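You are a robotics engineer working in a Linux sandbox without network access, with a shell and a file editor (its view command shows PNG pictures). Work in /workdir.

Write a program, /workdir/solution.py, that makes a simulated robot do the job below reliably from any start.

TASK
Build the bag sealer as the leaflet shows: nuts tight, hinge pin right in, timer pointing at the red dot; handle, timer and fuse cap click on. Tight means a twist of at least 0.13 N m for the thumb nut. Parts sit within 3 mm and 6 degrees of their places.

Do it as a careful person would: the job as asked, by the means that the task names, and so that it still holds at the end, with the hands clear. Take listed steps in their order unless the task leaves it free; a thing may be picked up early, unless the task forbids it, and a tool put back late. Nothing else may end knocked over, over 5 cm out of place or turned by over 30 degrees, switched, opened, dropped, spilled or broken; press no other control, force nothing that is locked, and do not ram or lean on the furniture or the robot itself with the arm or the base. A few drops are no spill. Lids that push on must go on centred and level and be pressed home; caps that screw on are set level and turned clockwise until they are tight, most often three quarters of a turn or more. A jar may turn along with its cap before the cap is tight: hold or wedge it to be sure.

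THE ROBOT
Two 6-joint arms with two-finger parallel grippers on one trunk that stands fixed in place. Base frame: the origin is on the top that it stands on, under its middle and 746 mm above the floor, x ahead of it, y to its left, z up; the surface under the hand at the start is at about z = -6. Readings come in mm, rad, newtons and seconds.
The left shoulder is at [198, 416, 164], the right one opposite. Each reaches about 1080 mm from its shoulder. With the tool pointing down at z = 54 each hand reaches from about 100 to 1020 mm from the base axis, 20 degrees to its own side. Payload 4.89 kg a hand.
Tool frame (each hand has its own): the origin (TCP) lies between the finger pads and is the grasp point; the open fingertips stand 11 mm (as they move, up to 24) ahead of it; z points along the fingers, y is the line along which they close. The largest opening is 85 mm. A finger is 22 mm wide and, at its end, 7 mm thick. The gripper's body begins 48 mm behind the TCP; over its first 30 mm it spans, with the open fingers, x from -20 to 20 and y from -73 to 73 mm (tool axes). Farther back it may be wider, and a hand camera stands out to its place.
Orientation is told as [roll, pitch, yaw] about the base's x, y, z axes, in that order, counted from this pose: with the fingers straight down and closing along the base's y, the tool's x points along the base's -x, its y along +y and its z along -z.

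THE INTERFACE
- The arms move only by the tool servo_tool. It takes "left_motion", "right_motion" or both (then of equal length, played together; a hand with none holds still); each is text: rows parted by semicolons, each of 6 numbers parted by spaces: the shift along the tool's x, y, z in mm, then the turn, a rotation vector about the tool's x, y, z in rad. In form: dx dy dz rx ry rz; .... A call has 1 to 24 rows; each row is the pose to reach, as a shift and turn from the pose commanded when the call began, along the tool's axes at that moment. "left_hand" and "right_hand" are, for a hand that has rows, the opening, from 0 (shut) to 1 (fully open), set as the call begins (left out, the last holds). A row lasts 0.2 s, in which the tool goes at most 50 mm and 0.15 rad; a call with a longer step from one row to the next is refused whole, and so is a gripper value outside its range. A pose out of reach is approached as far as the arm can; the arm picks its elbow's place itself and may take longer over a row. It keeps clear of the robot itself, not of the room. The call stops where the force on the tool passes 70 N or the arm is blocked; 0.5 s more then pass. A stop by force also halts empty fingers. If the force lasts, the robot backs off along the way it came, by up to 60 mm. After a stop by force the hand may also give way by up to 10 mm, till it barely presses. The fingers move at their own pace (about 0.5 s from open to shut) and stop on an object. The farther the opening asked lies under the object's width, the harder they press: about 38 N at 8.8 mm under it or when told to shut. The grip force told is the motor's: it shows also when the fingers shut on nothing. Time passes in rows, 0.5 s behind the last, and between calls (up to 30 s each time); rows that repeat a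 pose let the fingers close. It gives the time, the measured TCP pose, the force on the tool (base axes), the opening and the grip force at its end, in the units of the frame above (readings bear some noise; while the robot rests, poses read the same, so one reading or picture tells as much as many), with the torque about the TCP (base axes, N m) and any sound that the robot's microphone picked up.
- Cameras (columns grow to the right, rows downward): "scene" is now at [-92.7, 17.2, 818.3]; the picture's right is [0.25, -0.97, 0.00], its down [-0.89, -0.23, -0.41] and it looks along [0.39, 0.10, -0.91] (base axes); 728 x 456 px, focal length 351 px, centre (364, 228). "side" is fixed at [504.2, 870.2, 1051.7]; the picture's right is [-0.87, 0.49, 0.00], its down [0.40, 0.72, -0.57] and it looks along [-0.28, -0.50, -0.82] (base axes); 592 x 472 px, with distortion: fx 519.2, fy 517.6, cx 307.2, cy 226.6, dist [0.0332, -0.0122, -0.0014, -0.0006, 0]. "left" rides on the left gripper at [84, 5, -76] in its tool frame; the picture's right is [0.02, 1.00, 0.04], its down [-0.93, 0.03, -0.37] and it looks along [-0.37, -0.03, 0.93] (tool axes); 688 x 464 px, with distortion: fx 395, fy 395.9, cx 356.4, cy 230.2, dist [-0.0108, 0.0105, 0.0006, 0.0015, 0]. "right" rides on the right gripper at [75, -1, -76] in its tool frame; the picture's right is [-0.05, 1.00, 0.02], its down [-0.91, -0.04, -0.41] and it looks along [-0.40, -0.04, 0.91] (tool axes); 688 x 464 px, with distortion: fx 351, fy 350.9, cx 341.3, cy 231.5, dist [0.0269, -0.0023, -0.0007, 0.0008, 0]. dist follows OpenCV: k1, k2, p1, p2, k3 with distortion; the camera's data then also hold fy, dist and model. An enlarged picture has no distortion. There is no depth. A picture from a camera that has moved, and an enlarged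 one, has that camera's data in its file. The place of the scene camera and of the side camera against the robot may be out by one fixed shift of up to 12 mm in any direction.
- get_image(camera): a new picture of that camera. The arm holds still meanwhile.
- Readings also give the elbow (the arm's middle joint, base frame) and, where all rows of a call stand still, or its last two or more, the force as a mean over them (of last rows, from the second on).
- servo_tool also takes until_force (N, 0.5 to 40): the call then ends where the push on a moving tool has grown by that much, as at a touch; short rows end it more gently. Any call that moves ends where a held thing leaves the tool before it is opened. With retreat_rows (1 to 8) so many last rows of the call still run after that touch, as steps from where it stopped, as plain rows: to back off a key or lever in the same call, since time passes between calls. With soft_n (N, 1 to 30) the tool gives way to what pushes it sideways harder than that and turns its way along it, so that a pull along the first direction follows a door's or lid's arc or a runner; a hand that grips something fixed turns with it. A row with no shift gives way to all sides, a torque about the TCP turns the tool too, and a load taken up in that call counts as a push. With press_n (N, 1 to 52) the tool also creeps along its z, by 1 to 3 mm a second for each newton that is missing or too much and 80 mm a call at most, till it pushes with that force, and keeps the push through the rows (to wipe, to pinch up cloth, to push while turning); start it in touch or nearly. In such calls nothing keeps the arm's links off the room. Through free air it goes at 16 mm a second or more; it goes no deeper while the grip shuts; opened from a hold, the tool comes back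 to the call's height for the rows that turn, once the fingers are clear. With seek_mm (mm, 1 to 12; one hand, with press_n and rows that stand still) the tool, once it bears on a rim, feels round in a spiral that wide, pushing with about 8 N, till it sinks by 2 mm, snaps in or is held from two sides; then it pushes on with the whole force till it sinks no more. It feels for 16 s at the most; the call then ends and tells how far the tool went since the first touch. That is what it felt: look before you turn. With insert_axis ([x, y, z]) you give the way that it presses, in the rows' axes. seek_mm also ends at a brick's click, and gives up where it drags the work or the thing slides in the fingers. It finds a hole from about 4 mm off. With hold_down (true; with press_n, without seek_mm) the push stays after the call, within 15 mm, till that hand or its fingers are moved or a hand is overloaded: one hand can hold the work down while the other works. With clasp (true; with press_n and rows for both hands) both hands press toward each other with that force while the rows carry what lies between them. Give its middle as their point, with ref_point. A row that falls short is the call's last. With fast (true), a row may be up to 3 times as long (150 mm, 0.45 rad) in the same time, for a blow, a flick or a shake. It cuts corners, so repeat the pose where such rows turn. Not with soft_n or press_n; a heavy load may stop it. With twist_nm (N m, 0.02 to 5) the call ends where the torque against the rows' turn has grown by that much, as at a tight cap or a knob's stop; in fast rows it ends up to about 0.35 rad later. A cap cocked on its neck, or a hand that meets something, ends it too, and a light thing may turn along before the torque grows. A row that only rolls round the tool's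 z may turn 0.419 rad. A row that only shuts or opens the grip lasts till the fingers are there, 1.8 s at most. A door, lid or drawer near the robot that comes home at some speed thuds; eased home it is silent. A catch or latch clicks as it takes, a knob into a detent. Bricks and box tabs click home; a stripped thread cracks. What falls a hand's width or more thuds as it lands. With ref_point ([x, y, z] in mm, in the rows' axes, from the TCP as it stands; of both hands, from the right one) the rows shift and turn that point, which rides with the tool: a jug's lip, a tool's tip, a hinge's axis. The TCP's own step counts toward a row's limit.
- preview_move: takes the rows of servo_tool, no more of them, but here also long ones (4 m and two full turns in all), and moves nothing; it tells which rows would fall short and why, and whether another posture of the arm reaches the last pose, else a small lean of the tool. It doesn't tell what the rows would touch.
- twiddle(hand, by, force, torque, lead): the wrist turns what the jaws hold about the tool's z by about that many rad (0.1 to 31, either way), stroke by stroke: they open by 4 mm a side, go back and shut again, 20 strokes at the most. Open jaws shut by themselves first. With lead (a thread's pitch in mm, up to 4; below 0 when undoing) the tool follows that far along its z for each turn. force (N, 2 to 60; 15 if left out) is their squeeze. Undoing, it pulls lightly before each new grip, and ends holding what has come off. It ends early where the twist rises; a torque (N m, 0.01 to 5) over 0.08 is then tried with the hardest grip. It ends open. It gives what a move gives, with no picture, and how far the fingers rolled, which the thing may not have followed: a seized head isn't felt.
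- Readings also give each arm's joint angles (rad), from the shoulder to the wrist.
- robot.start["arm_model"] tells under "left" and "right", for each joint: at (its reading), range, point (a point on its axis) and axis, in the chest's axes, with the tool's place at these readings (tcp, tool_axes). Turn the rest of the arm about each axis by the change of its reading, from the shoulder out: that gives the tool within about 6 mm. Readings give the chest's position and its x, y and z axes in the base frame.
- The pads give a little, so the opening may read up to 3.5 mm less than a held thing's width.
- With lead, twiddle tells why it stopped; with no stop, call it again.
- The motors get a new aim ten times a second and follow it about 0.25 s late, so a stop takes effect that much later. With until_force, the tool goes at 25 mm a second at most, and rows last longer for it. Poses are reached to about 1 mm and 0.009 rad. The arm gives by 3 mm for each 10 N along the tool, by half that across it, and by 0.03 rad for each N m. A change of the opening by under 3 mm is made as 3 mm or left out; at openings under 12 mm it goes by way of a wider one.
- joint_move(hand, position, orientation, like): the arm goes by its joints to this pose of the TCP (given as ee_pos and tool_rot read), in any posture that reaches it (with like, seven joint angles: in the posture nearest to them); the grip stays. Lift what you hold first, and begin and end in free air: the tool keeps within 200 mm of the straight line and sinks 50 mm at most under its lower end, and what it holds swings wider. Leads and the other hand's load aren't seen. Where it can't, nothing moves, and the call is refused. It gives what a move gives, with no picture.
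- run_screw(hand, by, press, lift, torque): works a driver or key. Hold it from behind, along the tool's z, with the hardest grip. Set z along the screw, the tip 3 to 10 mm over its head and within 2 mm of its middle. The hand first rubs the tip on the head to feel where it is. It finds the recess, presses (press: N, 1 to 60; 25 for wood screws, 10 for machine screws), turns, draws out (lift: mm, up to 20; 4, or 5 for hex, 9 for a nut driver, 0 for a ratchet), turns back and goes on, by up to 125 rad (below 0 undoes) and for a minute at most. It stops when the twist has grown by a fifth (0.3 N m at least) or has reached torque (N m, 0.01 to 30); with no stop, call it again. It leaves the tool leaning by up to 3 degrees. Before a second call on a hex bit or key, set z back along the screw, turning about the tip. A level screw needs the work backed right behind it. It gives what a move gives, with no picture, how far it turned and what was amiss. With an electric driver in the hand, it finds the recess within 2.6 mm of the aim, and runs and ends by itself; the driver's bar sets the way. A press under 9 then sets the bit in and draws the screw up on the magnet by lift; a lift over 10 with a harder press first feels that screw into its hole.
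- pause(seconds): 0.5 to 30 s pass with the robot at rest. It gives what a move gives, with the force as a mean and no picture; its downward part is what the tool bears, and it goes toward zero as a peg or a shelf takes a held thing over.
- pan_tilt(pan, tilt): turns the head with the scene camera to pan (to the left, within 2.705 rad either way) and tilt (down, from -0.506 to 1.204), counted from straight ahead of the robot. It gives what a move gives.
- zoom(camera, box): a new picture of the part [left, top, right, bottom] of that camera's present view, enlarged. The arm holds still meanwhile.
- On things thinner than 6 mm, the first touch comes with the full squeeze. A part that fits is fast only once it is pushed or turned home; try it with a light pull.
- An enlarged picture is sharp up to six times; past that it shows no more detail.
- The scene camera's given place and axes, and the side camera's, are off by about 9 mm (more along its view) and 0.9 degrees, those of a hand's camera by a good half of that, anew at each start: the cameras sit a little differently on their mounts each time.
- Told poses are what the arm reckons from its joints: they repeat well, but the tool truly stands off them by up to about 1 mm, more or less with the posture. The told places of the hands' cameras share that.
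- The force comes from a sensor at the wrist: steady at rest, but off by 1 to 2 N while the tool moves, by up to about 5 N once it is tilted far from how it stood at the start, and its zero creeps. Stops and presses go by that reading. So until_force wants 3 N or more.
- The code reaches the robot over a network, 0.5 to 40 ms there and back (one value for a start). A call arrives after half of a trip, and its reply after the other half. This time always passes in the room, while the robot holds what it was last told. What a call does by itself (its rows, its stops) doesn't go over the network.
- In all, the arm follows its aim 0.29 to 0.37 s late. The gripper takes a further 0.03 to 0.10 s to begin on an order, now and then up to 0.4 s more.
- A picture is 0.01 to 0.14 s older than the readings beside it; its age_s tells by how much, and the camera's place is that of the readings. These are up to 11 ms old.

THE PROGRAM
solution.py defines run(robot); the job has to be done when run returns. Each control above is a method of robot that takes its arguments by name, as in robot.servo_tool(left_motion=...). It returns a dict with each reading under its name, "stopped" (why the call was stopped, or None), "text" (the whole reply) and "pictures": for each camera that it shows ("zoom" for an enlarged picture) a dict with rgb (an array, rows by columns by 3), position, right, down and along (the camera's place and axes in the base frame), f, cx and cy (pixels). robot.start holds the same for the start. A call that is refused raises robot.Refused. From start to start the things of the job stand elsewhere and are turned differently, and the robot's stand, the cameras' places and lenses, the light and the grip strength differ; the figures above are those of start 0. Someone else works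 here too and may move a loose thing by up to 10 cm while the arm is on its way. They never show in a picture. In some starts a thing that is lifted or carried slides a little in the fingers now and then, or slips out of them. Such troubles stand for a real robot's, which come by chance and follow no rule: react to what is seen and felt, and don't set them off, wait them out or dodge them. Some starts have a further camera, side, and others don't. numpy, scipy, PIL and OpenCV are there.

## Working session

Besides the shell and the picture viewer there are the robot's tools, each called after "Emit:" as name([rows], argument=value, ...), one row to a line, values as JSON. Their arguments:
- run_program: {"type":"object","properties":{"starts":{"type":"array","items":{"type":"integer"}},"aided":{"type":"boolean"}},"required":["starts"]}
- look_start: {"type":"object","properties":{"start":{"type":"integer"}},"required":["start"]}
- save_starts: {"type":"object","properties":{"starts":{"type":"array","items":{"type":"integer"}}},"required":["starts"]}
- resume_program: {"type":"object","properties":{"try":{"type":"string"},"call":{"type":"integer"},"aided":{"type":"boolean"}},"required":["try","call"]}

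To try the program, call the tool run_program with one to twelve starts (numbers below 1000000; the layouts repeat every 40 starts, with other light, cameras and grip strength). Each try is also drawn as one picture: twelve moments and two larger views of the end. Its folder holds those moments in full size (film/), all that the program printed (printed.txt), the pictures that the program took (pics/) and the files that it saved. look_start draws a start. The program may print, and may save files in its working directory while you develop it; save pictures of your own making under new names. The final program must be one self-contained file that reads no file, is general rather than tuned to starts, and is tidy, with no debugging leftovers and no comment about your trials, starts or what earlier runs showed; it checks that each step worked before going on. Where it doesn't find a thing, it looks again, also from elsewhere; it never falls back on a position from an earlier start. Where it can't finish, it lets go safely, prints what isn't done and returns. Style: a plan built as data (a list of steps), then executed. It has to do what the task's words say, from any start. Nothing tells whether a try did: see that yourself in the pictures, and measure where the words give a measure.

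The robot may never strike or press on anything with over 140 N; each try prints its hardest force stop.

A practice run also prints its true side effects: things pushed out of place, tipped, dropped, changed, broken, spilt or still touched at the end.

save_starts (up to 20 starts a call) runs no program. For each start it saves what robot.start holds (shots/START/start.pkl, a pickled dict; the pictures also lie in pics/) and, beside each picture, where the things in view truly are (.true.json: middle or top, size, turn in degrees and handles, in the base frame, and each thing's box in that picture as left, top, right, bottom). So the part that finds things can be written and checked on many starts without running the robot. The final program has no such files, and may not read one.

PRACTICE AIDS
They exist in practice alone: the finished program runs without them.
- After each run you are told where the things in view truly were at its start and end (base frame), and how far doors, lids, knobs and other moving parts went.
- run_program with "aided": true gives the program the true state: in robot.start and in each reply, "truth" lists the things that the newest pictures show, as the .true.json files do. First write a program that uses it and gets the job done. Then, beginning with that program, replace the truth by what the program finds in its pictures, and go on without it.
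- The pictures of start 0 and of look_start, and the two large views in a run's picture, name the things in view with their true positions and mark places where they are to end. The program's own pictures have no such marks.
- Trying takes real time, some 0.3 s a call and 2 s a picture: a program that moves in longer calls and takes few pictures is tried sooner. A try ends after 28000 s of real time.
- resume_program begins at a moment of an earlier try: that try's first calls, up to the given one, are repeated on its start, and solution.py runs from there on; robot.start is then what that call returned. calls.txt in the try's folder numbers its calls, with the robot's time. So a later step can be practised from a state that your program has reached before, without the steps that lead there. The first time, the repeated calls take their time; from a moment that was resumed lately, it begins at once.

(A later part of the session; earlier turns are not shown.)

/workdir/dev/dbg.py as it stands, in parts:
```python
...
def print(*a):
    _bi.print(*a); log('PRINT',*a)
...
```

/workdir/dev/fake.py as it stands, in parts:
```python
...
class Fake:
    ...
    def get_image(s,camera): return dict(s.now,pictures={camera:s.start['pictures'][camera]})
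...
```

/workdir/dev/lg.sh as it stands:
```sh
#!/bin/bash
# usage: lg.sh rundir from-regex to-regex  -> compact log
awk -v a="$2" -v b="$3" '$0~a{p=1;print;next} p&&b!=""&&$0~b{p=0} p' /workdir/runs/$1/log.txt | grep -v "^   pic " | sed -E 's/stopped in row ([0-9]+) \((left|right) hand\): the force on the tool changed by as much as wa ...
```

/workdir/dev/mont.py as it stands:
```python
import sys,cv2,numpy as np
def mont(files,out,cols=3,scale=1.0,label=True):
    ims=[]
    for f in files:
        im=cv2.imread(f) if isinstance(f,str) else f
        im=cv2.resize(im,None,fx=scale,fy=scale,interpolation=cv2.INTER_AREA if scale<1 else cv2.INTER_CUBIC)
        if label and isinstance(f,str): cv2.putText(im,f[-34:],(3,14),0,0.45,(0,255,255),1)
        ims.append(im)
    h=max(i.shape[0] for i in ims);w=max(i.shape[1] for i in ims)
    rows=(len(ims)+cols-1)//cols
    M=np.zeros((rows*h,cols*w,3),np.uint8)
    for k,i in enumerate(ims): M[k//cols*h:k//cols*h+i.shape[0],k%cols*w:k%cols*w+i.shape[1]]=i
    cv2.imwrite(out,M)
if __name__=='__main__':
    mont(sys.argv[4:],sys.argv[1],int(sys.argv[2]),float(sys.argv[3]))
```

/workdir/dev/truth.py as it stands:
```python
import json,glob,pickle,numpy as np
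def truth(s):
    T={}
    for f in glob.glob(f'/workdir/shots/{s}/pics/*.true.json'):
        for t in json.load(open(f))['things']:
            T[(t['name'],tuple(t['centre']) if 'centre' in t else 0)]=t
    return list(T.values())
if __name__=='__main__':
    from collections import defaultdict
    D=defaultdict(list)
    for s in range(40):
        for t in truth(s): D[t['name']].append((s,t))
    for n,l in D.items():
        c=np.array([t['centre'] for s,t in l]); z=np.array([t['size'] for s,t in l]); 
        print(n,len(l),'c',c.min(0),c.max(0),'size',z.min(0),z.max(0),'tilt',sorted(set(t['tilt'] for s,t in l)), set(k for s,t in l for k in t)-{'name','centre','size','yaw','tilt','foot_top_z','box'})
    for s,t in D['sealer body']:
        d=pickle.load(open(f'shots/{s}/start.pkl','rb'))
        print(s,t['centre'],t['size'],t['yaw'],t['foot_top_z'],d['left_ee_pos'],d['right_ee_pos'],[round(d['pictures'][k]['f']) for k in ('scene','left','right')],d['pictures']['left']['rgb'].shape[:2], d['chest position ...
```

```bash
cd /workdir/dev && cat env.py sv.py t32.py; cat /tmp/k0.txt /tmp/k1.txt | cut -c1-200 | tail -50
```

```text
import glob,json,pickle,os,sys,time
for _f in sorted(glob.glob('/workdir/src/[a-z]_*.py')):
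    exec(compile(open(_f).read(),_f,'exec'))
sys.path.insert(0,'/workdir/dev')
from mont import mont
from truth import truth
np.set_printoptions(precision=2,suppress=True,linewidth=170)
def loadpic(f):
    d=json.load(open(f[:-4]+'.json')); d['rgb']=cv2.imread(f)[...,::-1].copy()
    for k in ('position','right','down','along'): d[k]=np.array(d[k])
    return d
def draw(view,items,k=1.0,spacing=1.0,r=10):
    im=cv2.resize(view.rgb[...,::-1],None,fx=k,fy=k,interpolation=cv2.INTER_CUBIC)
    for n,(shape,pose) in enumerate(items):
        loc,_=shape.edges(apply(inverse(pose),view.eye),spacing)
        P=apply(pose,loc); P=P[view.sees(P,items)]
        for u,v in (view.project(P)+0.5)*k-0.5: cv2.circle(im,(int(u*16),int(v*16)),r,[(0,255,0),(255,0,255),(0,255,255)][n%3],-1,cv2.LINE_AA,4)
    return im
def loadrun(d):
    d=glob.glob('/workdir/runs/'+d)[0]
    m=pickle.load(open(d+'/meta.pkl','rb'))
    fs=sorted([f for f in glob.glob(d+'/pics/*.png') if not os.path.basename(f).startswith('000_')],key=lambda f:int(os.path.basename(f).split('_')[0]))
    if len(fs)!=len(m['meta']): print('MISMATCH',len(fs),len(m['meta']))
    m['lenses']={h:Lens(loadpic(d+f'/pics/000_{h}.png')) for h in ('left','right','scene') if os.path.exists(d+f'/pics/000_{h}.png')}
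    for x,f in zip(m['meta'],fs):
        x['file']=f; h=x['cam']
        if h in HANDS:
            r=x['now'][h+'_tool_rot']; x['tool']=x.get('base',np.eye(4))@tool_pose(x['now'][h+'_ee_pos'],r[2],r[1],r[0]); x['gap']=x['now'][h+'_finger_gap']
            if x.get('error') is not None and h in m['lenses']: m['lenses'][h].error=x['error']; m['lenses'][h].base=x.get('base',np.eye(4))
    m['dir']=d
    return m
def viewof(m,x,blind=True):
    if isinstance(x,int): x=m['meta'][x]
    v=View(loadpic(x['file']),m['lenses'][x['cam']],[(finger_shape(x['gap'],0.8),x['tool'])] if blind and 'tool' in x else [])
    v.meta=x
    return v
def loadcal(s):
    m=loadrun(f'006_start{s}'); cal=pickle.load(open(f'/workdir/dev/cal{s}.pkl','rb'))
    for h in HANDS: m['lenses'][h].error=cal[h][0]
    m['scale']=np.mean([cal[h][2] for h in HANDS]); m['z']=np.mean([cal[h][1][2,3] for h in HANDS]); m['body']=cal['left'][1]
    return m
def loadstart(s): return pickle.load(open(f'/workdir/shots/{s}/start.pkl','rb'))
exec(open('/workdir/dev/env.py').read()); exec(open('/workdir/dev/fake.py').read())
log=lambda *a:None
RUNS=['010_start24','010_start7']+[f'011_start{s}' for s in (3,5,6,7,11,14,17,28)]+sorted(os.path.basename(d) for d in glob.glob('/workdir/runs/012_*'))
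def survey(run,tag='survey'):
    m=loadrun(run); s=int(run.split('start')[1]); r=Fake(s%40); rig=Rig.__new__(Rig); rig.robot=r; rig.now=r.now; rig.lenses=m['lenses']; rig.table=m['table']; rig.leaflet=m['leaflet']; rig.mounts={}; rig.dice=np.random.default_rng(0)
    for x in m['meta']:
        if x['cam'] in HANDS and x['cam'] not in rig.mounts: rig.mounts[x['cam']]=inverse(inverse(x['base'])@x['tool'])@told_pose(loadpic(x['file']))
    bench=Bench(rig,m['body'],m['scale']); V=[]
    for x in m['meta']:
        if x['tag']==tag and x['cam'] in HANDS:
            rig.now=x['now']; h=x['cam']
            V.append(View(loadpic(x['file']),rig.lenses[h],[(finger_shape(rig.gap(k),0.8),rig.pose(k)) for k in HANDS],np.vstack([rig.bulk(OTHER[h]),rig.balls(h)[:TRUNK_BALLS]]))); V[-1].meta=x
    return m,bench,V
def true_pose(bench,t):
    n=t['name']; k=bench.kinds[n]; H={'timer knob':18,'fuse cap':24}.get(n)
    return level(t['centre'],np.radians(t['yaw']))@shift(z=-(H*bench.scale/2 if H else k.shape.middle[2]))
# kinematic smoke test of the whole plan with perfect sight
exec(open('/workdir/dev/sv.py').read())
Rig.travel=_tr
VERB=os.environ.get('V')
def log(*a):
    if VERB and str(a[0]).startswith(('choice','handing')): print(round(time.process_time()),*a)
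_fe=fit_edges
def perfect():
    global fit_edges,fit_part,with_pointer
    fit_edges=lambda shape,pose,*a,**k: Fit(pose.copy(),.8,500,0.,.8)
    fit_part=lambda kind,pose,*a,**k: Fit(pose.copy(),.8,500,0.,.8)
    with_pointer=lambda k,p,v:p
Rig.look=lambda s,*a,**k: type('V',(),dict(pose=np.eye(4)))()
Rig.holds=lambda s,h:True
Fake.twiddle=lambda s,**k: dict(s.now,stopped='x',text='torque asked')
_pick=pick
def pick(b,p,c):
    b.rig.robot.width=c.width
    try: _pick(b,p,c)
    finally: b.rig.robot.width=0
_insp=inspect
def inspect(b,p,s):
    if p.kind.name=='hinge pin' and not hasattr(p,'seen'): p.seen=1; b.put(p,b.seat(s)@shift(z=1.9))
    else: b.put(p,b.seat(s))
    return _insp(b,p,s)
_press=press
def press(b,*a):
    _press(b,*a); b.rig.clicks=1; return 0
for run in (sys.argv[3:] or RUNS[int(sys.argv[1])::int(sys.argv[2])]):
    fit_edges=_fe
    m,b0,V=survey(run); s=int(run.split('start')[1])
    rig=Rig(Fake(s%40)); rig.table=m['table']; rig.leaflet=m['leaflet']; bench=Bench(rig,m['body'].copy(),m['scale'])
    A=[]
    for t in m['all']:
        if t['name'] in bench.kinds and not any(u['name']==t['name'] and norm(np.array(u['centre'])-t['centre'])<8 for u in A): A.append(t)
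    for t in A:
        k=bench.kinds[t['name']]; P=true_pose(bench,t); c=np.array(t['centre'])
        if t['tilt']>45 or k.name=='pressure arm':
            R=[r for y in ([0] if k.round else np.arange(0,PI,PI/30)) for r in rests(k,level(c,y)) if abs(np.degrees(np.arccos(np.clip(r[2,2],-1,1)))-t['tilt'])<45]
            P=best_fit([_fe(k.shape,shift(*c-apply(r,k.shape.middle))@r,[v for v in V if v.inside(c[None])[0]][:2],(2,2,2,.01,.01,.2),(5,3,1.5),4) for r in R]).pose
        bench.put(Part(k,P),P)
    perfect(); bench.boards.append(rig.clutter); out=[]
    for st in PLAN:
        if not any(p.kind.name==st.name and p.carrier=='table' for p in bench.parts): out.append('-'); continue
        t0=time.time(); t1=rig.robot.t; ok=carry_out(bench,st); out.append(f"{'ok' if ok else 'FAIL'}:{time.time()-t0:.0f}/{rig.robot.t-t1:.0f}")
    clear_hands(rig,bench); print(run,*out,flush=True)
010_start24 ok:1/32 ok:0/22 ok:1/48 ok:0/30 ok:0/23 ok:3/33 ok:1/36 ok:1/27 ok:1/27 ok:3/27 ok:0/30 ok:0/34 ok:0/30 ok:1/37 ok:1/32
011_start3 ok:0/28 ok:0/20 ok:1/46 ok:0/29 ok:0/28 ok:2/30 ok:2/30 ok:1/30 ok:2/32 ok:1/30 ok:0/31 ok:1/37 ok:2/33 ok:2/37 ok:1/35
011_start6 ok:0/21 ok:0/35 ok:1/42 ok:0/22 ok:1/39 ok:1/29 ok:1/29 ok:2/27 ok:6/57 ok:3/34 ok:2/36 ok:9/49 ok:2/40 ok:2/42 ok:7/73
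011_start11 ok:0/30 ok:0/22 ok:1/48 ok:0/29 ok:1/36 ok:1/33 ok:3/28 ok:1/27 ok:1/33 ok:3/32 ok:1/32 ok:1/32 ok:2/60 ok:2/49 ok:2/35
thumb nut: neither hand can get at the thumb nut
thumb nut: neither hand can get at the thumb nut
thumb nut: neither hand can get at the thumb nut
thumb nut: neither hand can get at the thumb nut
thumb nut: neither hand can get at the thumb nut
thumb nut: neither hand can get at the thumb nut
thumb nut: neither hand can get at the thumb nut
thumb nut: neither hand can get at the thumb nut
thumb nut: neither hand can get at the thumb nut
thumb nut: neither hand can get at the thumb nut
thumb nut: neither hand can get at the thumb nut
thumb nut: neither hand can get at the thumb nut
thumb nut: neither hand can get at the thumb nut
thumb nut: neither hand can get at the thumb nut
011_start17 ok:1/34 ok:0/19 ok:1/47 ok:1/28 ok:1/20 ok:14/51 ok:4/47 FAIL:68/32 FAIL:861/24 ok:16/38 ok:15/33 ok:1/28 ok:1/37 ok:5/43 ok:21/34
012_start120 ok:1/32 ok:1/22 ok:1/44 ok:1/26 ok:1/27 ok:8/42 ok:1/29 ok:3/34 ok:2/31 ok:3/35 ok:1/40 ok:1/35 ok:0/29 ok:6/57 ok:1/41
012_start122 ok:1/22 ok:0/26 ok:0/39 ok:1/28 ok:0/28 ok:1/33 ok:1/30 ok:2/28 ok:8/33 ok:10/50 ok:11/48 ok:1/45 ok:3/66 ok:1/44 ok:1/36
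012_start130 ok:2/33 ok:1/26 ok:1/47 ok:1/31 ok:1/24 ok:3/43 ok:2/29 ok:11/51 ok:24/62 ok:18/38 ok:3/34 ok:1/30 ok:2/51 ok:2/45 ok:14/42
012_start133 ok:0/31 ok:1/43 ok:0/38 ok:0/28 ok:1/21 ok:2/30 ok:3/28 ok:3/43 ok:6/38 ok:11/33 ok:7/48 ok:7/52 ok:2/61 ok:2/42 ok:3/37
012_start139 ok:0/27 ok:1/21 ok:1/43 ok:0/21 ok:0/22 ok:2/29 ok:3/30 ok:1/29 ok:1/30 ok:2/30 ok:1/42 ok:1/48 ok:1/31 ok:2/37 ok:1/32
012_start148 ok:1/34 ok:0/24 ok:1/46 ok:1/26 ok:1/27 ok:1/34 ok:1/28 ok:2/31 ok:1/31 ok:2/32 ok:19/84 ok:3/38 ok:0/32 ok:1/45 ok:1/39
010_start7 ok:0/27 ok:0/31 ok:1/49 ok:1/31 ok:1/24 ok:2/28 ok:3/38 ok:4/52 ok:4/41 ok:8/33 ok:13/40 ok:3/39 ok:1/34 ok:3/37 ok:1/31
011_start5 ok:0/29 ok:0/20 ok:1/43 ok:0/23 ok:1/27 ok:3/27 ok:1/28 ok:1/37 ok:1/36 ok:3/32 ok:1/32 ok:9/39 ok:1/37 ok:1/33 ok:1/35
011_start7 ok:0/27 ok:0/31 ok:1/50 ok:1/31 ok:1/24 ok:2/28 ok:3/38 ok:3/52 ok:3/41 ok:8/33 ok:12/40 ok:3/39 ok:1/34 ok:3/37 ok:1/31
011_start14 ok:0/27 ok:1/35 ok:1/50 ok:1/40 ok:6/51 ok:1/38 ok:2/31 ok:1/30 ok:12/57 ok:3/37 ok:1/34 ok:0/31 ok:0/33 ok:1/45 ok:1/38
011_start28 ok:0/34 ok:0/24 ok:1/44 ok:0/25 ok:0/27 ok:1/34 ok:2/28 ok:2/31 ok:1/32 ok:3/32 ok:18/97 ok:2/41 ok:0/32 ok:1/45 ok:1/39
012_start121 ok:0/22 ok:0/26 ok:1/49 ok:0/21 ok:0/25 ok:2/27 ok:1/28 ok:1/30 ok:1/29 ok:0/28 ok:3/40 ok:0/36 ok:1/41 ok:1/32 ok:1/32
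012_start128 ok:0/22 ok:0/27 ok:1/45 ok:0/27 ok:0/27 ok:2/30 ok:1/33 ok:1/31 ok:2/30 ok:3/30 ok:3/39 ok:1/42 ok:0/28 ok:1/38 ok:2/40
012_start132 ok:0/21 ok:0/34 ok:1/40 ok:0/26 ok:0/26 ok:2/27 ok:2/27 ok:7/56 ok:3/30 ok:5/35 ok:9/38 ok:0/30 ok:3/70 ok:1/33 ok:0/31
012_start138 ok:0/26 ok:0/18 ok:1/44 ok:1/26 ok:1/25 ok:1/30 ok:3/46 ok:3/39 ok:1/36 ok:3/29 ok:10/36 ok:2/34 ok:3/72 ok:1/31 ok:1/31
012_start145 ok:1/42 ok:0/19 ok:1/68 ok:0/20 ok:0/25 ok:3/28 ok:1/41 ok:1/27 ok:1/31 ok:2/29 ok:0/27 ok:0/35 ok:1/28 ok:1/36 ok:1/31
012_start159 ok:0/22 ok:0/27 ok:1/43 ok:0/23 ok:1/32 ok:1/31 ok:2/28 ok:6/49 ok:3/34 ok:6/32 ok:16/67 ok:6/47 ok:0/34 ok:2/51 ok:7/52
```

```bash
cd /workdir/dev && W=230 ./lg.sh 013_start7 "^======= 5" "XXXX" | head -90; grep -n "EXAMINED thumb" ../runs/013_start7/log.txt
```

```text
======= 5 thumb nut t 586.8 call 413 real 1805
misfit [-157.6    -6.28  -61.38] [0. 0. 0.]
misfit [-264.86   54.54  -53.41] [ 0. -0.  0.]
misfit [-246.55  120.66  -53.6 ] [0. 0. 0.]
misfit [-222.89   87.43  -53.28] [0. 0. 0.]
misfit [-157.6    -6.28  -61.38] [0. 0. 0.]
choice thumb nut 11.461 left 25 (array([-0. ,  0. ,  4.5]), array([-0.12,  0.23, -0.97]))
#414 t=594.8 hand=60.0 l n=13 p=[188.9,183.4,105.5] r=[-0.502,0.262,-0.901] F=[1.3,0.0,0.7] gap=60.0/0.1 
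#416 t=596.9 l n=5 p=[129.2,164.4,80.4] r=[0.002,0.262,-0.899] F=[0.5,0.0,0.5] gap=60.0/0.0 
pick fit 0.791 0.776 235 [ 0.19  0.33 -0.11 -0.    0.   -0.03] z -0.301 sag 0.0
#418 t=598.3 hand=25.0 l n=1 p=[121.6,173.8,38.3] r=[0.0,0.262,-0.899] F=[0.2,-0.7,0.3] gap=25.3/0.0 
#419 t=599.5 l n=2 p=[121.5,173.8,38.4] r=[0.0,0.262,-0.899] F=[0.5,-0.2,0.4] gap=25.3/0.1 
#420 t=600.8 l n=2 p=[122.4,174.0,39.2] r=[0.0,0.262,-0.899] F=[0.1,0.4,0.5] gap=25.3/0.1 
#421 t=602.0 l n=2 p=[122.4,174.0,39.0] r=[0.0,0.262,-0.899] F=[0.3,0.3,-0.5] gap=25.3/0.2 
#422 t=603.4 until_force=4.5 l n=3 p=[122.0,174.4,34.2] r=[0.002,0.262,-0.899] F=[1.1,-0.3,0.9] gap=25.3/0.2 STOP3
#423 t=604.6 l n=2 p=[128.9,165.3,81.4] r=[0.0,0.26,-0.899] F=[0.0,-0.1,-0.2] gap=25.3/0.1 
PRINT thumb nut: the fingers met something beside it
choice thumb nut 16.839 left 25 (array([0. , 0. , 4.5]), array([ 0.11,  0.24, -0.97]))
#424 t=608.8 hand=60.0 l n=10 p=[164.2,126.5,105.3] r=[-0.501,0.26,-1.805] F=[0.7,0.4,0.6] gap=60.0/0.0 
#426 t=610.9 l n=5 p=[111.7,161.9,80.7] r=[-0.006,0.258,-1.799] F=[0.0,-1.1,-0.4] gap=60.0/0.0 
pick fit 0.762 0.767 235 [-0.08 -0.51 -0.24 -0.   -0.   -0.  ] z -0.538 sag 0.0
#428 t=612.2 hand=25.0 l n=1 p=[114.1,172.2,38.6] r=[0.002,0.262,-1.798] F=[-0.5,-0.3,0.0] gap=25.3/0.1 
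#429 t=613.5 l n=2 p=[114.0,172.2,38.8] r=[0.002,0.262,-1.798] F=[-0.4,-0.3,0.1] gap=25.3/0.1 
#430 t=614.7 l n=2 p=[114.1,171.7,38.6] r=[0.002,0.262,-1.798] F=[0.0,-0.8,-0.3] gap=25.3/0.0 
#431 t=616.1 until_force=4.5 l n=3 p=[114.1,172.5,33.1] r=[0.004,0.26,-1.798] F=[-0.3,-0.9,0.0] gap=25.3/0.0 STOP3
#432 t=617.5 l n=2 p=[111.6,161.7,81.0] r=[-0.007,0.26,-1.808] F=[-0.2,-0.9,-1.2] gap=25.3/0.0 
PRINT thumb nut: the fingers met something beside it
#433 t=623.1 l n=24 p=[425.5,476.1,237.8] r=[0.037,0.058,0.3] F=[-0.5,-0.8,-0.3] gap=25.3/0.2 
#434 t=625.6 l n=8 p=[371.1,654.5,297.0] r=[0.002,-0.002,1.0] F=[-0.5,-0.7,-0.6] gap=25.3/0.0 
#435 t=631.2 r n=24 p=[457.8,-463.8,420.8] r=[0.0,0.0,-0.449] F=[0.6,0.4,0.6] gap=85.1/0.0 
choice thumb nut 19.106 left 25 (array([0. , 0. , 4.5]), array([-0.26,  0.03, -0.97]))
#436 t=638.3 hand=60.0 l n=24 p=[200.7,134.3,114.7] r=[0.457,0.272,0.15] F=[1.3,-0.5,0.6] gap=60.0/0.0 
#437 t=639.7 hand=60.0 l n=3 p=[164.3,126.2,105.5] r=[0.501,0.269,0.091] F=[2.0,-0.1,0.8] gap=60.0/0.0 
#439 t=641.9 l n=5 p=[136.3,182.8,80.3] r=[0.004,0.262,0.094] F=[-0.3,0.1,0.4] gap=60.0/0.0 
pick fit 0.807 0.759 235 [-0.2  -0.03  0.73  0.    0.   -0.  ] z 0.188 sag 0.0
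#441 t=643.9 hand=25.0 l n=1 p=[124.9,182.4,39.4] r=[0.005,0.262,0.096] F=[-0.1,-0.3,0.8] gap=25.3/0.0 
#442 t=645.2 l n=2 p=[124.8,181.4,39.5] r=[0.005,0.262,0.094] F=[0.1,0.0,1.0] gap=25.3/0.0 
#443 t=646.4 l n=2 p=[125.5,181.5,39.7] r=[0.0,0.262,0.094] F=[0.0,0.2,0.5] gap=25.3/0.1 
#444 t=647.7 l n=2 p=[125.6,181.5,39.4] r=[0.0,0.262,0.094] F=[-0.2,0.3,0.2] gap=25.3/0.0 
#445 t=649.1 until_force=4.5 l n=3 p=[123.9,181.2,34.2] r=[0.0,0.262,0.094] F=[0.0,0.8,0.4] gap=25.3/0.2 STOP3
#446 t=650.5 l n=2 p=[137.2,182.7,80.4] r=[-0.002,0.262,0.094] F=[0.1,0.6,-0.6] gap=25.3/0.0 
PRINT thumb nut: the fingers met something beside it
#447 t=655.4 l n=20 p=[435.9,561.0,418.8] r=[-0.002,0.003,0.695] F=[-0.3,-0.6,-0.1] gap=25.3/0.0 
#448 t=657.1 r n=4 p=[456.2,-363.8,420.7] r=[-0.003,0.0,-0.201] F=[0.8,-0.4,0.6] gap=85.1/0.1 
choice thumb nut 25.28 left 25 (array([0. , 0. , 4.5]), array([-0.04,  0.26, -0.97]))
#449 t=664.1 hand=60.0 l n=22 p=[185.2,159.3,105.6] r=[-0.503,0.265,-1.243] F=[1.1,0.3,1.0] gap=60.0/0.0 
#451 t=666.2 l n=5 p=[122.9,161.6,81.2] r=[-0.003,0.258,-1.246] F=[0.5,0.2,0.4] gap=60.0/0.0 
pick fit 0.767 0.759 236 [ 0.34  0.25 -0.52 -0.    0.   -0.02] z -0.337 sag 0.0
#453 t=668.3 hand=25.0 l n=1 p=[119.1,172.6,38.7] r=[-0.002,0.265,-1.246] F=[-0.2,-0.4,0.3] gap=25.3/0.0 
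#454 t=669.5 l n=2 p=[119.1,172.6,38.7] r=[-0.002,0.265,-1.246] F=[-0.1,-0.3,0.2] gap=25.3/0.1 
#455 t=670.8 l n=2 p=[118.8,172.6,38.6] r=[-0.002,0.265,-1.246] F=[0.5,-0.9,-0.3] gap=25.3/0.1 
#456 t=672.0 l n=2 p=[119.3,172.4,38.5] r=[-0.002,0.265,-1.246] F=[0.3,-0.4,-0.6] gap=25.3/0.1 
#457 t=673.3 l n=2 p=[119.3,172.1,38.4] r=[-0.002,0.265,-1.246] F=[0.1,-0.2,0.1] gap=25.3/0.0 
#458 t=674.7 until_force=4.5 l n=3 p=[119.8,172.8,34.3] r=[0.0,0.265,-1.244] F=[0.6,-0.7,0.5] gap=25.3/0.2 STOP3
#459 t=675.9 l n=2 p=[122.1,161.7,80.9] r=[-0.002,0.265,-1.244] F=[-0.7,-0.5,0.0] gap=25.3/0.1 
PRINT thumb nut: the fingers met something beside it
#460 t=681.7 l n=24 p=[456.6,454.4,411.6] r=[-0.004,0.009,0.417] F=[-0.6,-0.4,-0.1] gap=25.3/0.2 the left wrist leant on something, up to 23 N | stopped in row 24 (left hand): the arm was blocked (hand on something outside); the c
#461 t=683.4 r n=4 p=[457.4,-464.7,420.3] r=[0.002,0.0,-0.452] F=[1.0,0.3,0.3] gap=85.1/0.0 the left wrist leant on something, up to 15 N
choice thumb nut 28.777 left 25 (array([-0. ,  0. ,  4.5]), array([ 0.21,  0.15, -0.97]))
#462 t=690.7 hand=60.0 l n=24 p=[129.4,109.6,106.2] r=[-0.503,0.267,-2.333] F=[0.6,-0.7,0.0] gap=60.0/0.1 the left wrist leant on something, up to 13 N
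#463 t=692.0 hand=60.0 l n=2 p=[129.6,109.6,106.3] r=[-0.502,0.265,-2.33] F=[0.4,-0.7,0.0] gap=60.0/0.1 
#465 t=694.1 l n=5 p=[101.6,166.5,81.0] r=[0.0,0.264,-2.328] F=[-0.3,-0.6,-0.4] gap=60.0/0.0 
pick fit 0.819 0.816 234 [-0.21 -0.28 -0.25 -0.    0.    0.  ] z -0.588 sag 0.0
#467 t=696.2 hand=25.0 l n=1 p=[109.0,174.7,39.5] r=[-0.002,0.264,-2.328] F=[-0.9,-1.0,-0.4] gap=25.3/0.0 
#468 t=697.5 l n=2 p=[109.0,174.9,38.1] r=[-0.002,0.264,-2.328] F=[-1.2,-1.2,-0.6] gap=25.3/0.1 
#469 t=698.7 l n=2 p=[110.0,173.9,39.0] r=[-0.002,0.264,-2.328] F=[-0.4,-0.7,-0.7] gap=25.3/0.0 
#470 t=699.9 l n=2 p=[110.0,173.9,38.7] r=[-0.002,0.264,-2.328] F=[-0.6,-1.0,-1.3] gap=25.3/0.0 
#471 t=701.5 until_force=4.5 l n=3 p=[111.7,175.3,30.4] r=[-0.002,0.264,-2.328] F=[-2.0,0.0,0.3] gap=24.9/0.0 STOP3
#472 t=702.7 l n=2 p=[102.9,166.6,80.3] r=[-0.002,0.258,-2.33] F=[-0.3,-0.8,-1.5] gap=25.3/0.2 
PRINT thumb nut: the fingers met something beside it
#473 t=707.6 l n=20 p=[418.4,267.6,296.4] r=[-0.007,0.004,-0.051] F=[-0.9,-0.8,-0.5] gap=25.3/0.0 
#474 t=709.3 r n=4 p=[444.0,-361.6,297.6] r=[-0.004,0.002,-0.199] F=[1.0,0.2,0.6] gap=85.1/0.0 
choice thumb nut 30.479 left 25 (array([ 0. , -0. ,  4.5]), array([-0.26, -0.01, -0.97]))
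#475 t=714.6 hand=60.0 l n=15 p=[170.4,131.9,105.3] r=[0.501,0.26,0.213] F=[1.3,-0.8,0.3] gap=60.0/0.1 
#477 t=716.7 l n=5 p=[136.8,184.6,80.2] r=[-0.001,0.267,0.21] F=[-0.2,-0.2,0.2] gap=60.0/0.0 
pick fit 0.79 0.74 236 [-0.18  0.21  0.47 -0.   -0.   -0.  ] z -0.121 sag 0.0
#479 t=718.8 hand=25.0 l n=1 p=[125.2,183.2,39.4] r=[-0.001,0.267,0.21] F=[-0.3,-0.9,0.9] gap=25.3/0.0 
#480 t=720.0 l n=2 p=[125.2,183.2,39.4] r=[-0.001,0.267,0.21] F=[-0.1,-0.8,1.2] gap=25.3/0.1 
#481 t=721.4 l n=2 p=[124.8,182.3,38.5] r=[-0.002,0.262,0.209] F=[0.0,0.1,0.2] gap=25.3/0.1 
#482 t=722.7 l n=2 p=[125.8,182.9,38.5] r=[-0.002,0.262,0.209] F=[-0.1,0.1,0.6] gap=25.3/0.1 
#483 t=723.9 l n=2 p=[125.0,182.9,38.9] r=[-0.002,0.262,0.209] F=[0.8,0.0,0.8] gap=25.3/0.0 
#484 t=725.3 until_force=4.5 l n=3 p=[124.0,182.7,34.1] r=[-0.003,0.262,0.209] F=[0.2,-0.3,0.9] gap=25.3/0.3 STOP3
#485 t=726.5 l n=2 p=[136.3,184.9,81.1] r=[0.002,0.266,0.22] F=[-0.4,-0.3,-0.2] gap=25.3/0.1 
PRINT thumb nut: the fingers met something beside it
#486 t=730.6 l n=16 p=[446.5,458.8,297.1] r=[0.002,0.005,0.454] F=[-0.2,-0.5,-0.6] gap=25.3/0.0 
#487 t=732.3 r n=4 p=[446.6,-459.6,297.4] r=[0.0,0.002,-0.447] F=[0.3,0.0,0.6] gap=85.1/0.0 
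choice thumb nut 35.339 left 25 (array([-0.,  0.,  6.]), array([-0.14,  0.22, -0.97]))
#488 t=737.2 hand=60.0 l n=14 p=[188.7,191.9,107.0] r=[-0.496,0.263,-0.794] F=[0.7,0.8,0.9] gap=60.0/0.1 
#490 t=739.4 l n=5 p=[130.7,165.6,82.3] r=[0.002,0.262,-0.796] F=[1.3,-0.1,0.5] gap=60.0/0.1 
pick fit 0.753 0.746 236 [ 0.41 -0.01 -0.44  0.   -0.   -0.03] z -0.56 sag 0.0
220:EXAMINED thumb nut -> thumb nut 0.82 0.797 235 aside 2.79 low -0.092 up [0. 0. 1.] sag 0.0
228:EXAMINED thumb nut -> thumb nut 0.802 0.786 234 aside 2.134 low 7.877 up [0. 0. 1.] sag 0.0
236:EXAMINED thumb nut -> thumb nut 0.765 0.748 235 aside 2.659 low 7.686 up [0. 0. 1.] sag 0.0
244:EXAMINED thumb nut -> thumb nut 0.823 0.811 235 aside 1.394 low 8.008 up [0. 0. 1.] sag 0.0
```

```bash
cd /workdir/dev && grep -n "leant\|blocked" ../runs/013_*/log.txt | cut -c1-330; grep -n "pic " ../runs/013_start7/log.txt | awk 'NR>1' | tail -16; cat pm.py; python3 -c "
import pickle,numpy as np
np.set_printoptions(precision=2,suppress=True)
for s in (7,130):
    m=pickle.load(open(f'../runs/013_start{s}/meta.pkl','rb')); print(m['table'],m['leaflet'],m['body'])"
```

```text
../runs/013_start11/log.txt:1236:   #861 t=1761.4 servo hand=60.0 l n=22 p=[502.1,183.5,203.6] r=[-1.282,-0.003,-1.056] F=[0.0,1.4,-0.1] T=[-0.11,0.04,0.11] gap=60.0/0.1 the left wrist leant on something, up to 16 N
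../runs/013_start11/log.txt:1240:   #865 t=1764.1 servo l n=5 p=[441.7,167.2,220.3] r=[-0.777,-0.007,-1.06] F=[-0.3,0.6,-0.4] T=[-0.11,0.0,0.05] gap=60.0/0.1 the left wrist leant on something, up to 5 N
../runs/013_start130/log.txt:1084:   #751 t=1682.8 servo l n=24 p=[464.3,434.5,411.9] r=[0.0,-0.004,0.531] F=[-0.2,0.7,0.8] T=[-0.07,-0.01,0.03] gap=0.0/39.4 the left wrist leant on something, up to 49 N | stopped in row 24 (left hand): the arm was blocked (hand on something outside); the commanded pose is now the measured one
../runs/013_start130/log.txt:1085:PRINT timer knob: the left arm was stopped in row 24 (left hand): the arm was blocked (hand on something outside)
../runs/013_start28/log.txt:1144:   #790 t=1818.1 servo l n=23 p=[428.8,244.3,452.0] r=[0.037,0.302,-0.042] F=[1.1,0.7,0.4] T=[-0.09,0.12,0.05] gap=9.9/0.0 the left wrist leant on something, up to 70 N | hardest press of base, trunk or arm so far: 49 N | stopped in row 2 (left hand): the arm was blocked (hand on something outsid
../runs/013_start28/log.txt:1145:   #791 t=1819.5 servo r n=14 p=[589.1,-279.3,249.9] r=[0.009,0.07,0.094] F=[-3.4,0.7,-0.7] T=[-0.09,-0.32,-0.01] gap=85.3/0.0 the left wrist leant on something, up to 13 N | hardest press of base, trunk or arm so far: 49 N | stopped in row 4 (right hand): the force on the tool passed its limit a
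../runs/013_start28/log.txt:1146:   #792 t=1821.8 servo hand=85.0 l n=7 p=[383.4,268.6,228.3] r=[-0.002,0.347,0.002] F=[1.1,0.6,0.4] T=[-0.08,0.13,0.07] gap=85.3/0.0 the left wrist leant on something, up to 4 N | hardest press of base, trunk or arm so far: 49 N
../runs/013_start7/log.txt:673:   #460 t=681.7 servo l n=24 p=[456.6,454.4,411.6] r=[-0.004,0.009,0.417] F=[-0.6,-0.4,-0.1] T=[0.05,-0.07,0.0] gap=25.3/0.2 the left wrist leant on something, up to 23 N | stopped in row 24 (left hand): the arm was blocked (hand on something outside); the commanded pose is now the measured one
../runs/013_start7/log.txt:674:   #461 t=683.4 servo r n=4 p=[457.4,-464.7,420.3] r=[0.002,0.0,-0.452] F=[1.0,0.3,0.3] T=[-0.05,0.17,0.02] gap=85.1/0.0 the left wrist leant on something, up to 15 N
../runs/013_start7/log.txt:676:   #462 t=690.7 servo hand=60.0 l n=24 p=[129.4,109.6,106.2] r=[-0.503,0.267,-2.333] F=[0.6,-0.7,0.0] T=[0.11,0.08,0.03] gap=60.0/0.1 the left wrist leant on something, up to 13 N
604:   pic 224 left [251, 0, 535, 191]
605:   pic 225 left [0, 0, 688, 464]
617:   pic 226 left [320, 159, 435, 237]
619:   pic 227 left [310, 237, 429, 316]
630:   pic 228 left [314, 157, 438, 240]
632:   pic 229 left [304, 233, 440, 324]
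646:   pic 230 left [312, 159, 435, 242]
648:   pic 231 left [301, 234, 435, 324]
661:   pic 232 left [320, 160, 435, 238]
663:   pic 233 left [305, 234, 435, 321]
678:   pic 234 left [321, 161, 436, 238]
680:   pic 235 left [312, 236, 434, 318]
693:   pic 236 left [314, 157, 436, 240]
695:   pic 237 left [305, 233, 437, 322]
709:   pic 238 left [318, 159, 433, 237]
711:   pic 239 left [310, 235, 431, 316]
# usage: pm.py cols scale run:idx,idx run:idx ...
import sys,glob,os
from mont import mont
fs=[]
for a in sys.argv[3:]:
    r,ids=a.split(':'); d=glob.glob('/workdir/runs/'+r)[0]
    L=sorted([f for f in glob.glob(d+'/pics/*.png') if not os.path.basename(f).startswith('000_')],key=lambda f:int(os.path.basename(f).split('_')[0]))
    fs+=[L[int(i)] for i in ids.split(',')]
mont(fs,'/tmp/m.png',int(sys.argv[1]),float(sys.argv[2]))
[[  0.98  -0.19   0.   659.21]
 [  0.19   0.98   0.    57.79]
 [  0.     0.     1.     0.07]
 [  0.     0.     0.     1.  ]] [[  0.99  -0.17   0.   503.88]
 [  0.17   0.99   0.   -86.5 ]
 [  0.     0.     1.    -5.  ]
 [  0.     0.     0.     1.  ]] [[  0.41   0.91   0.   227.66]
 [ -0.91   0.41   0.   -39.48]
 [  0.     0.     1.     0.07]
 [  0.     0.     0.     1.  ]]
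[[  0.97  -0.24   0.   678.96]
 [  0.24   0.97   0.    15.3 ]
 [  0.     0.     1.    -4.36]
 [  0.     0.     0.     1.  ]] [[  0.98  -0.22   0.   467.48]
 [  0.22   0.98   0.    36.77]
 [  0.     0.     1.    -5.  ]
 [  0.     0.     0.     1.  ]] [[  0.32  -0.95   0.   316.48]
 [  0.95   0.32   0.   -69.4 ]
 [  0.     0.     1.    -4.36]
 [  0.     0.     0.     1.  ]]
```

View /workdir/runs/013_start7/film.png

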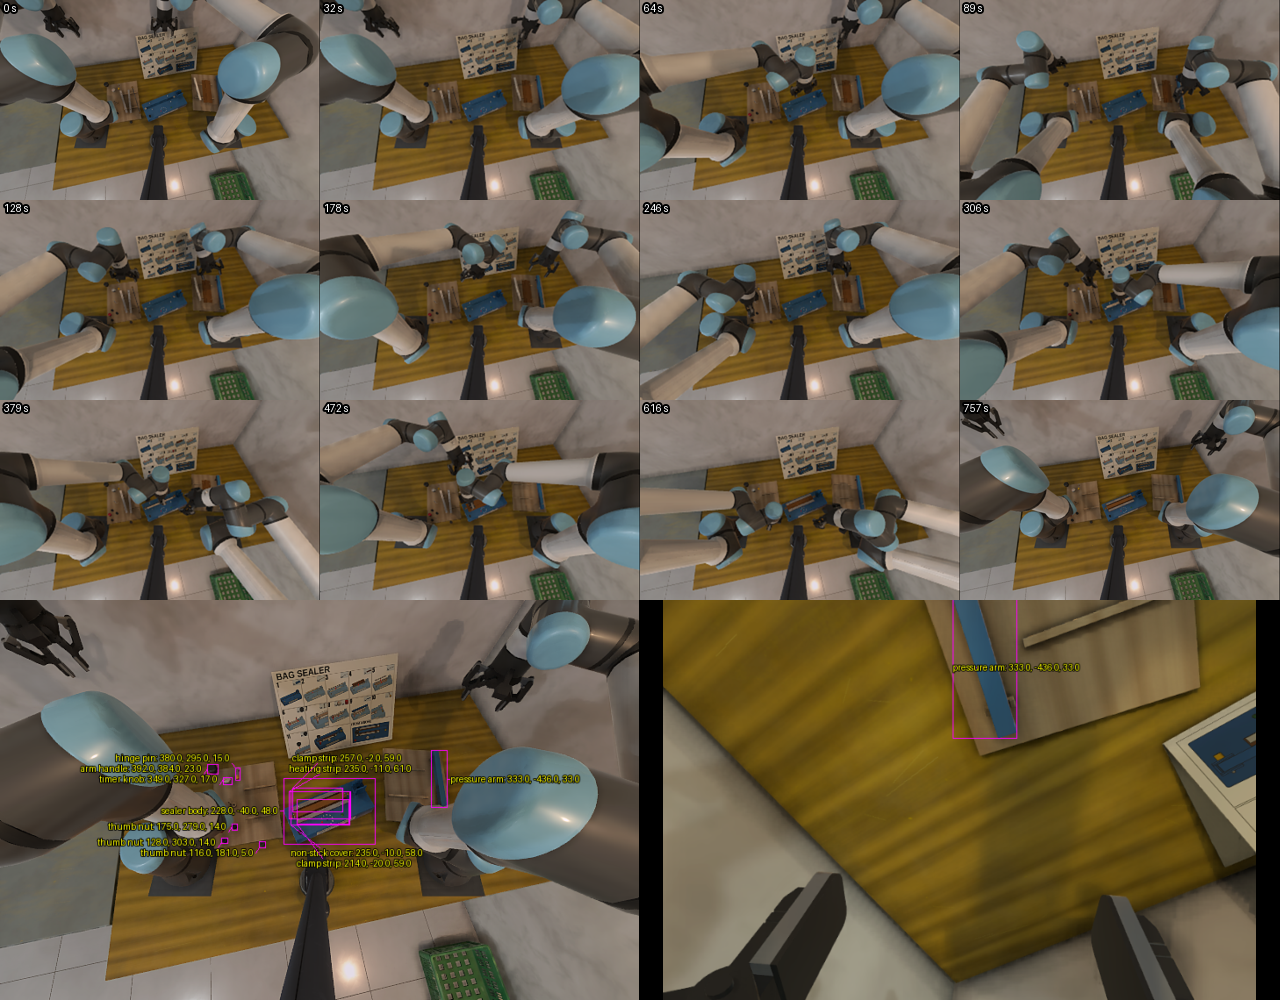

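```bash
cd /workdir && cat > solution.py <<'E'
def run(robot):
    for pan,tilt in ((0.75,0.35),(0.0,0.35),(-0.9,0.35)):
        robot.pan_tilt(pan=pan,tilt=tilt)
        robot.get_image(camera="scene")
E
cd dev; python3 pm.py 4 0.5 013_start7:226,227,228,229,230,231,236,237
```

```text
(no output)
```

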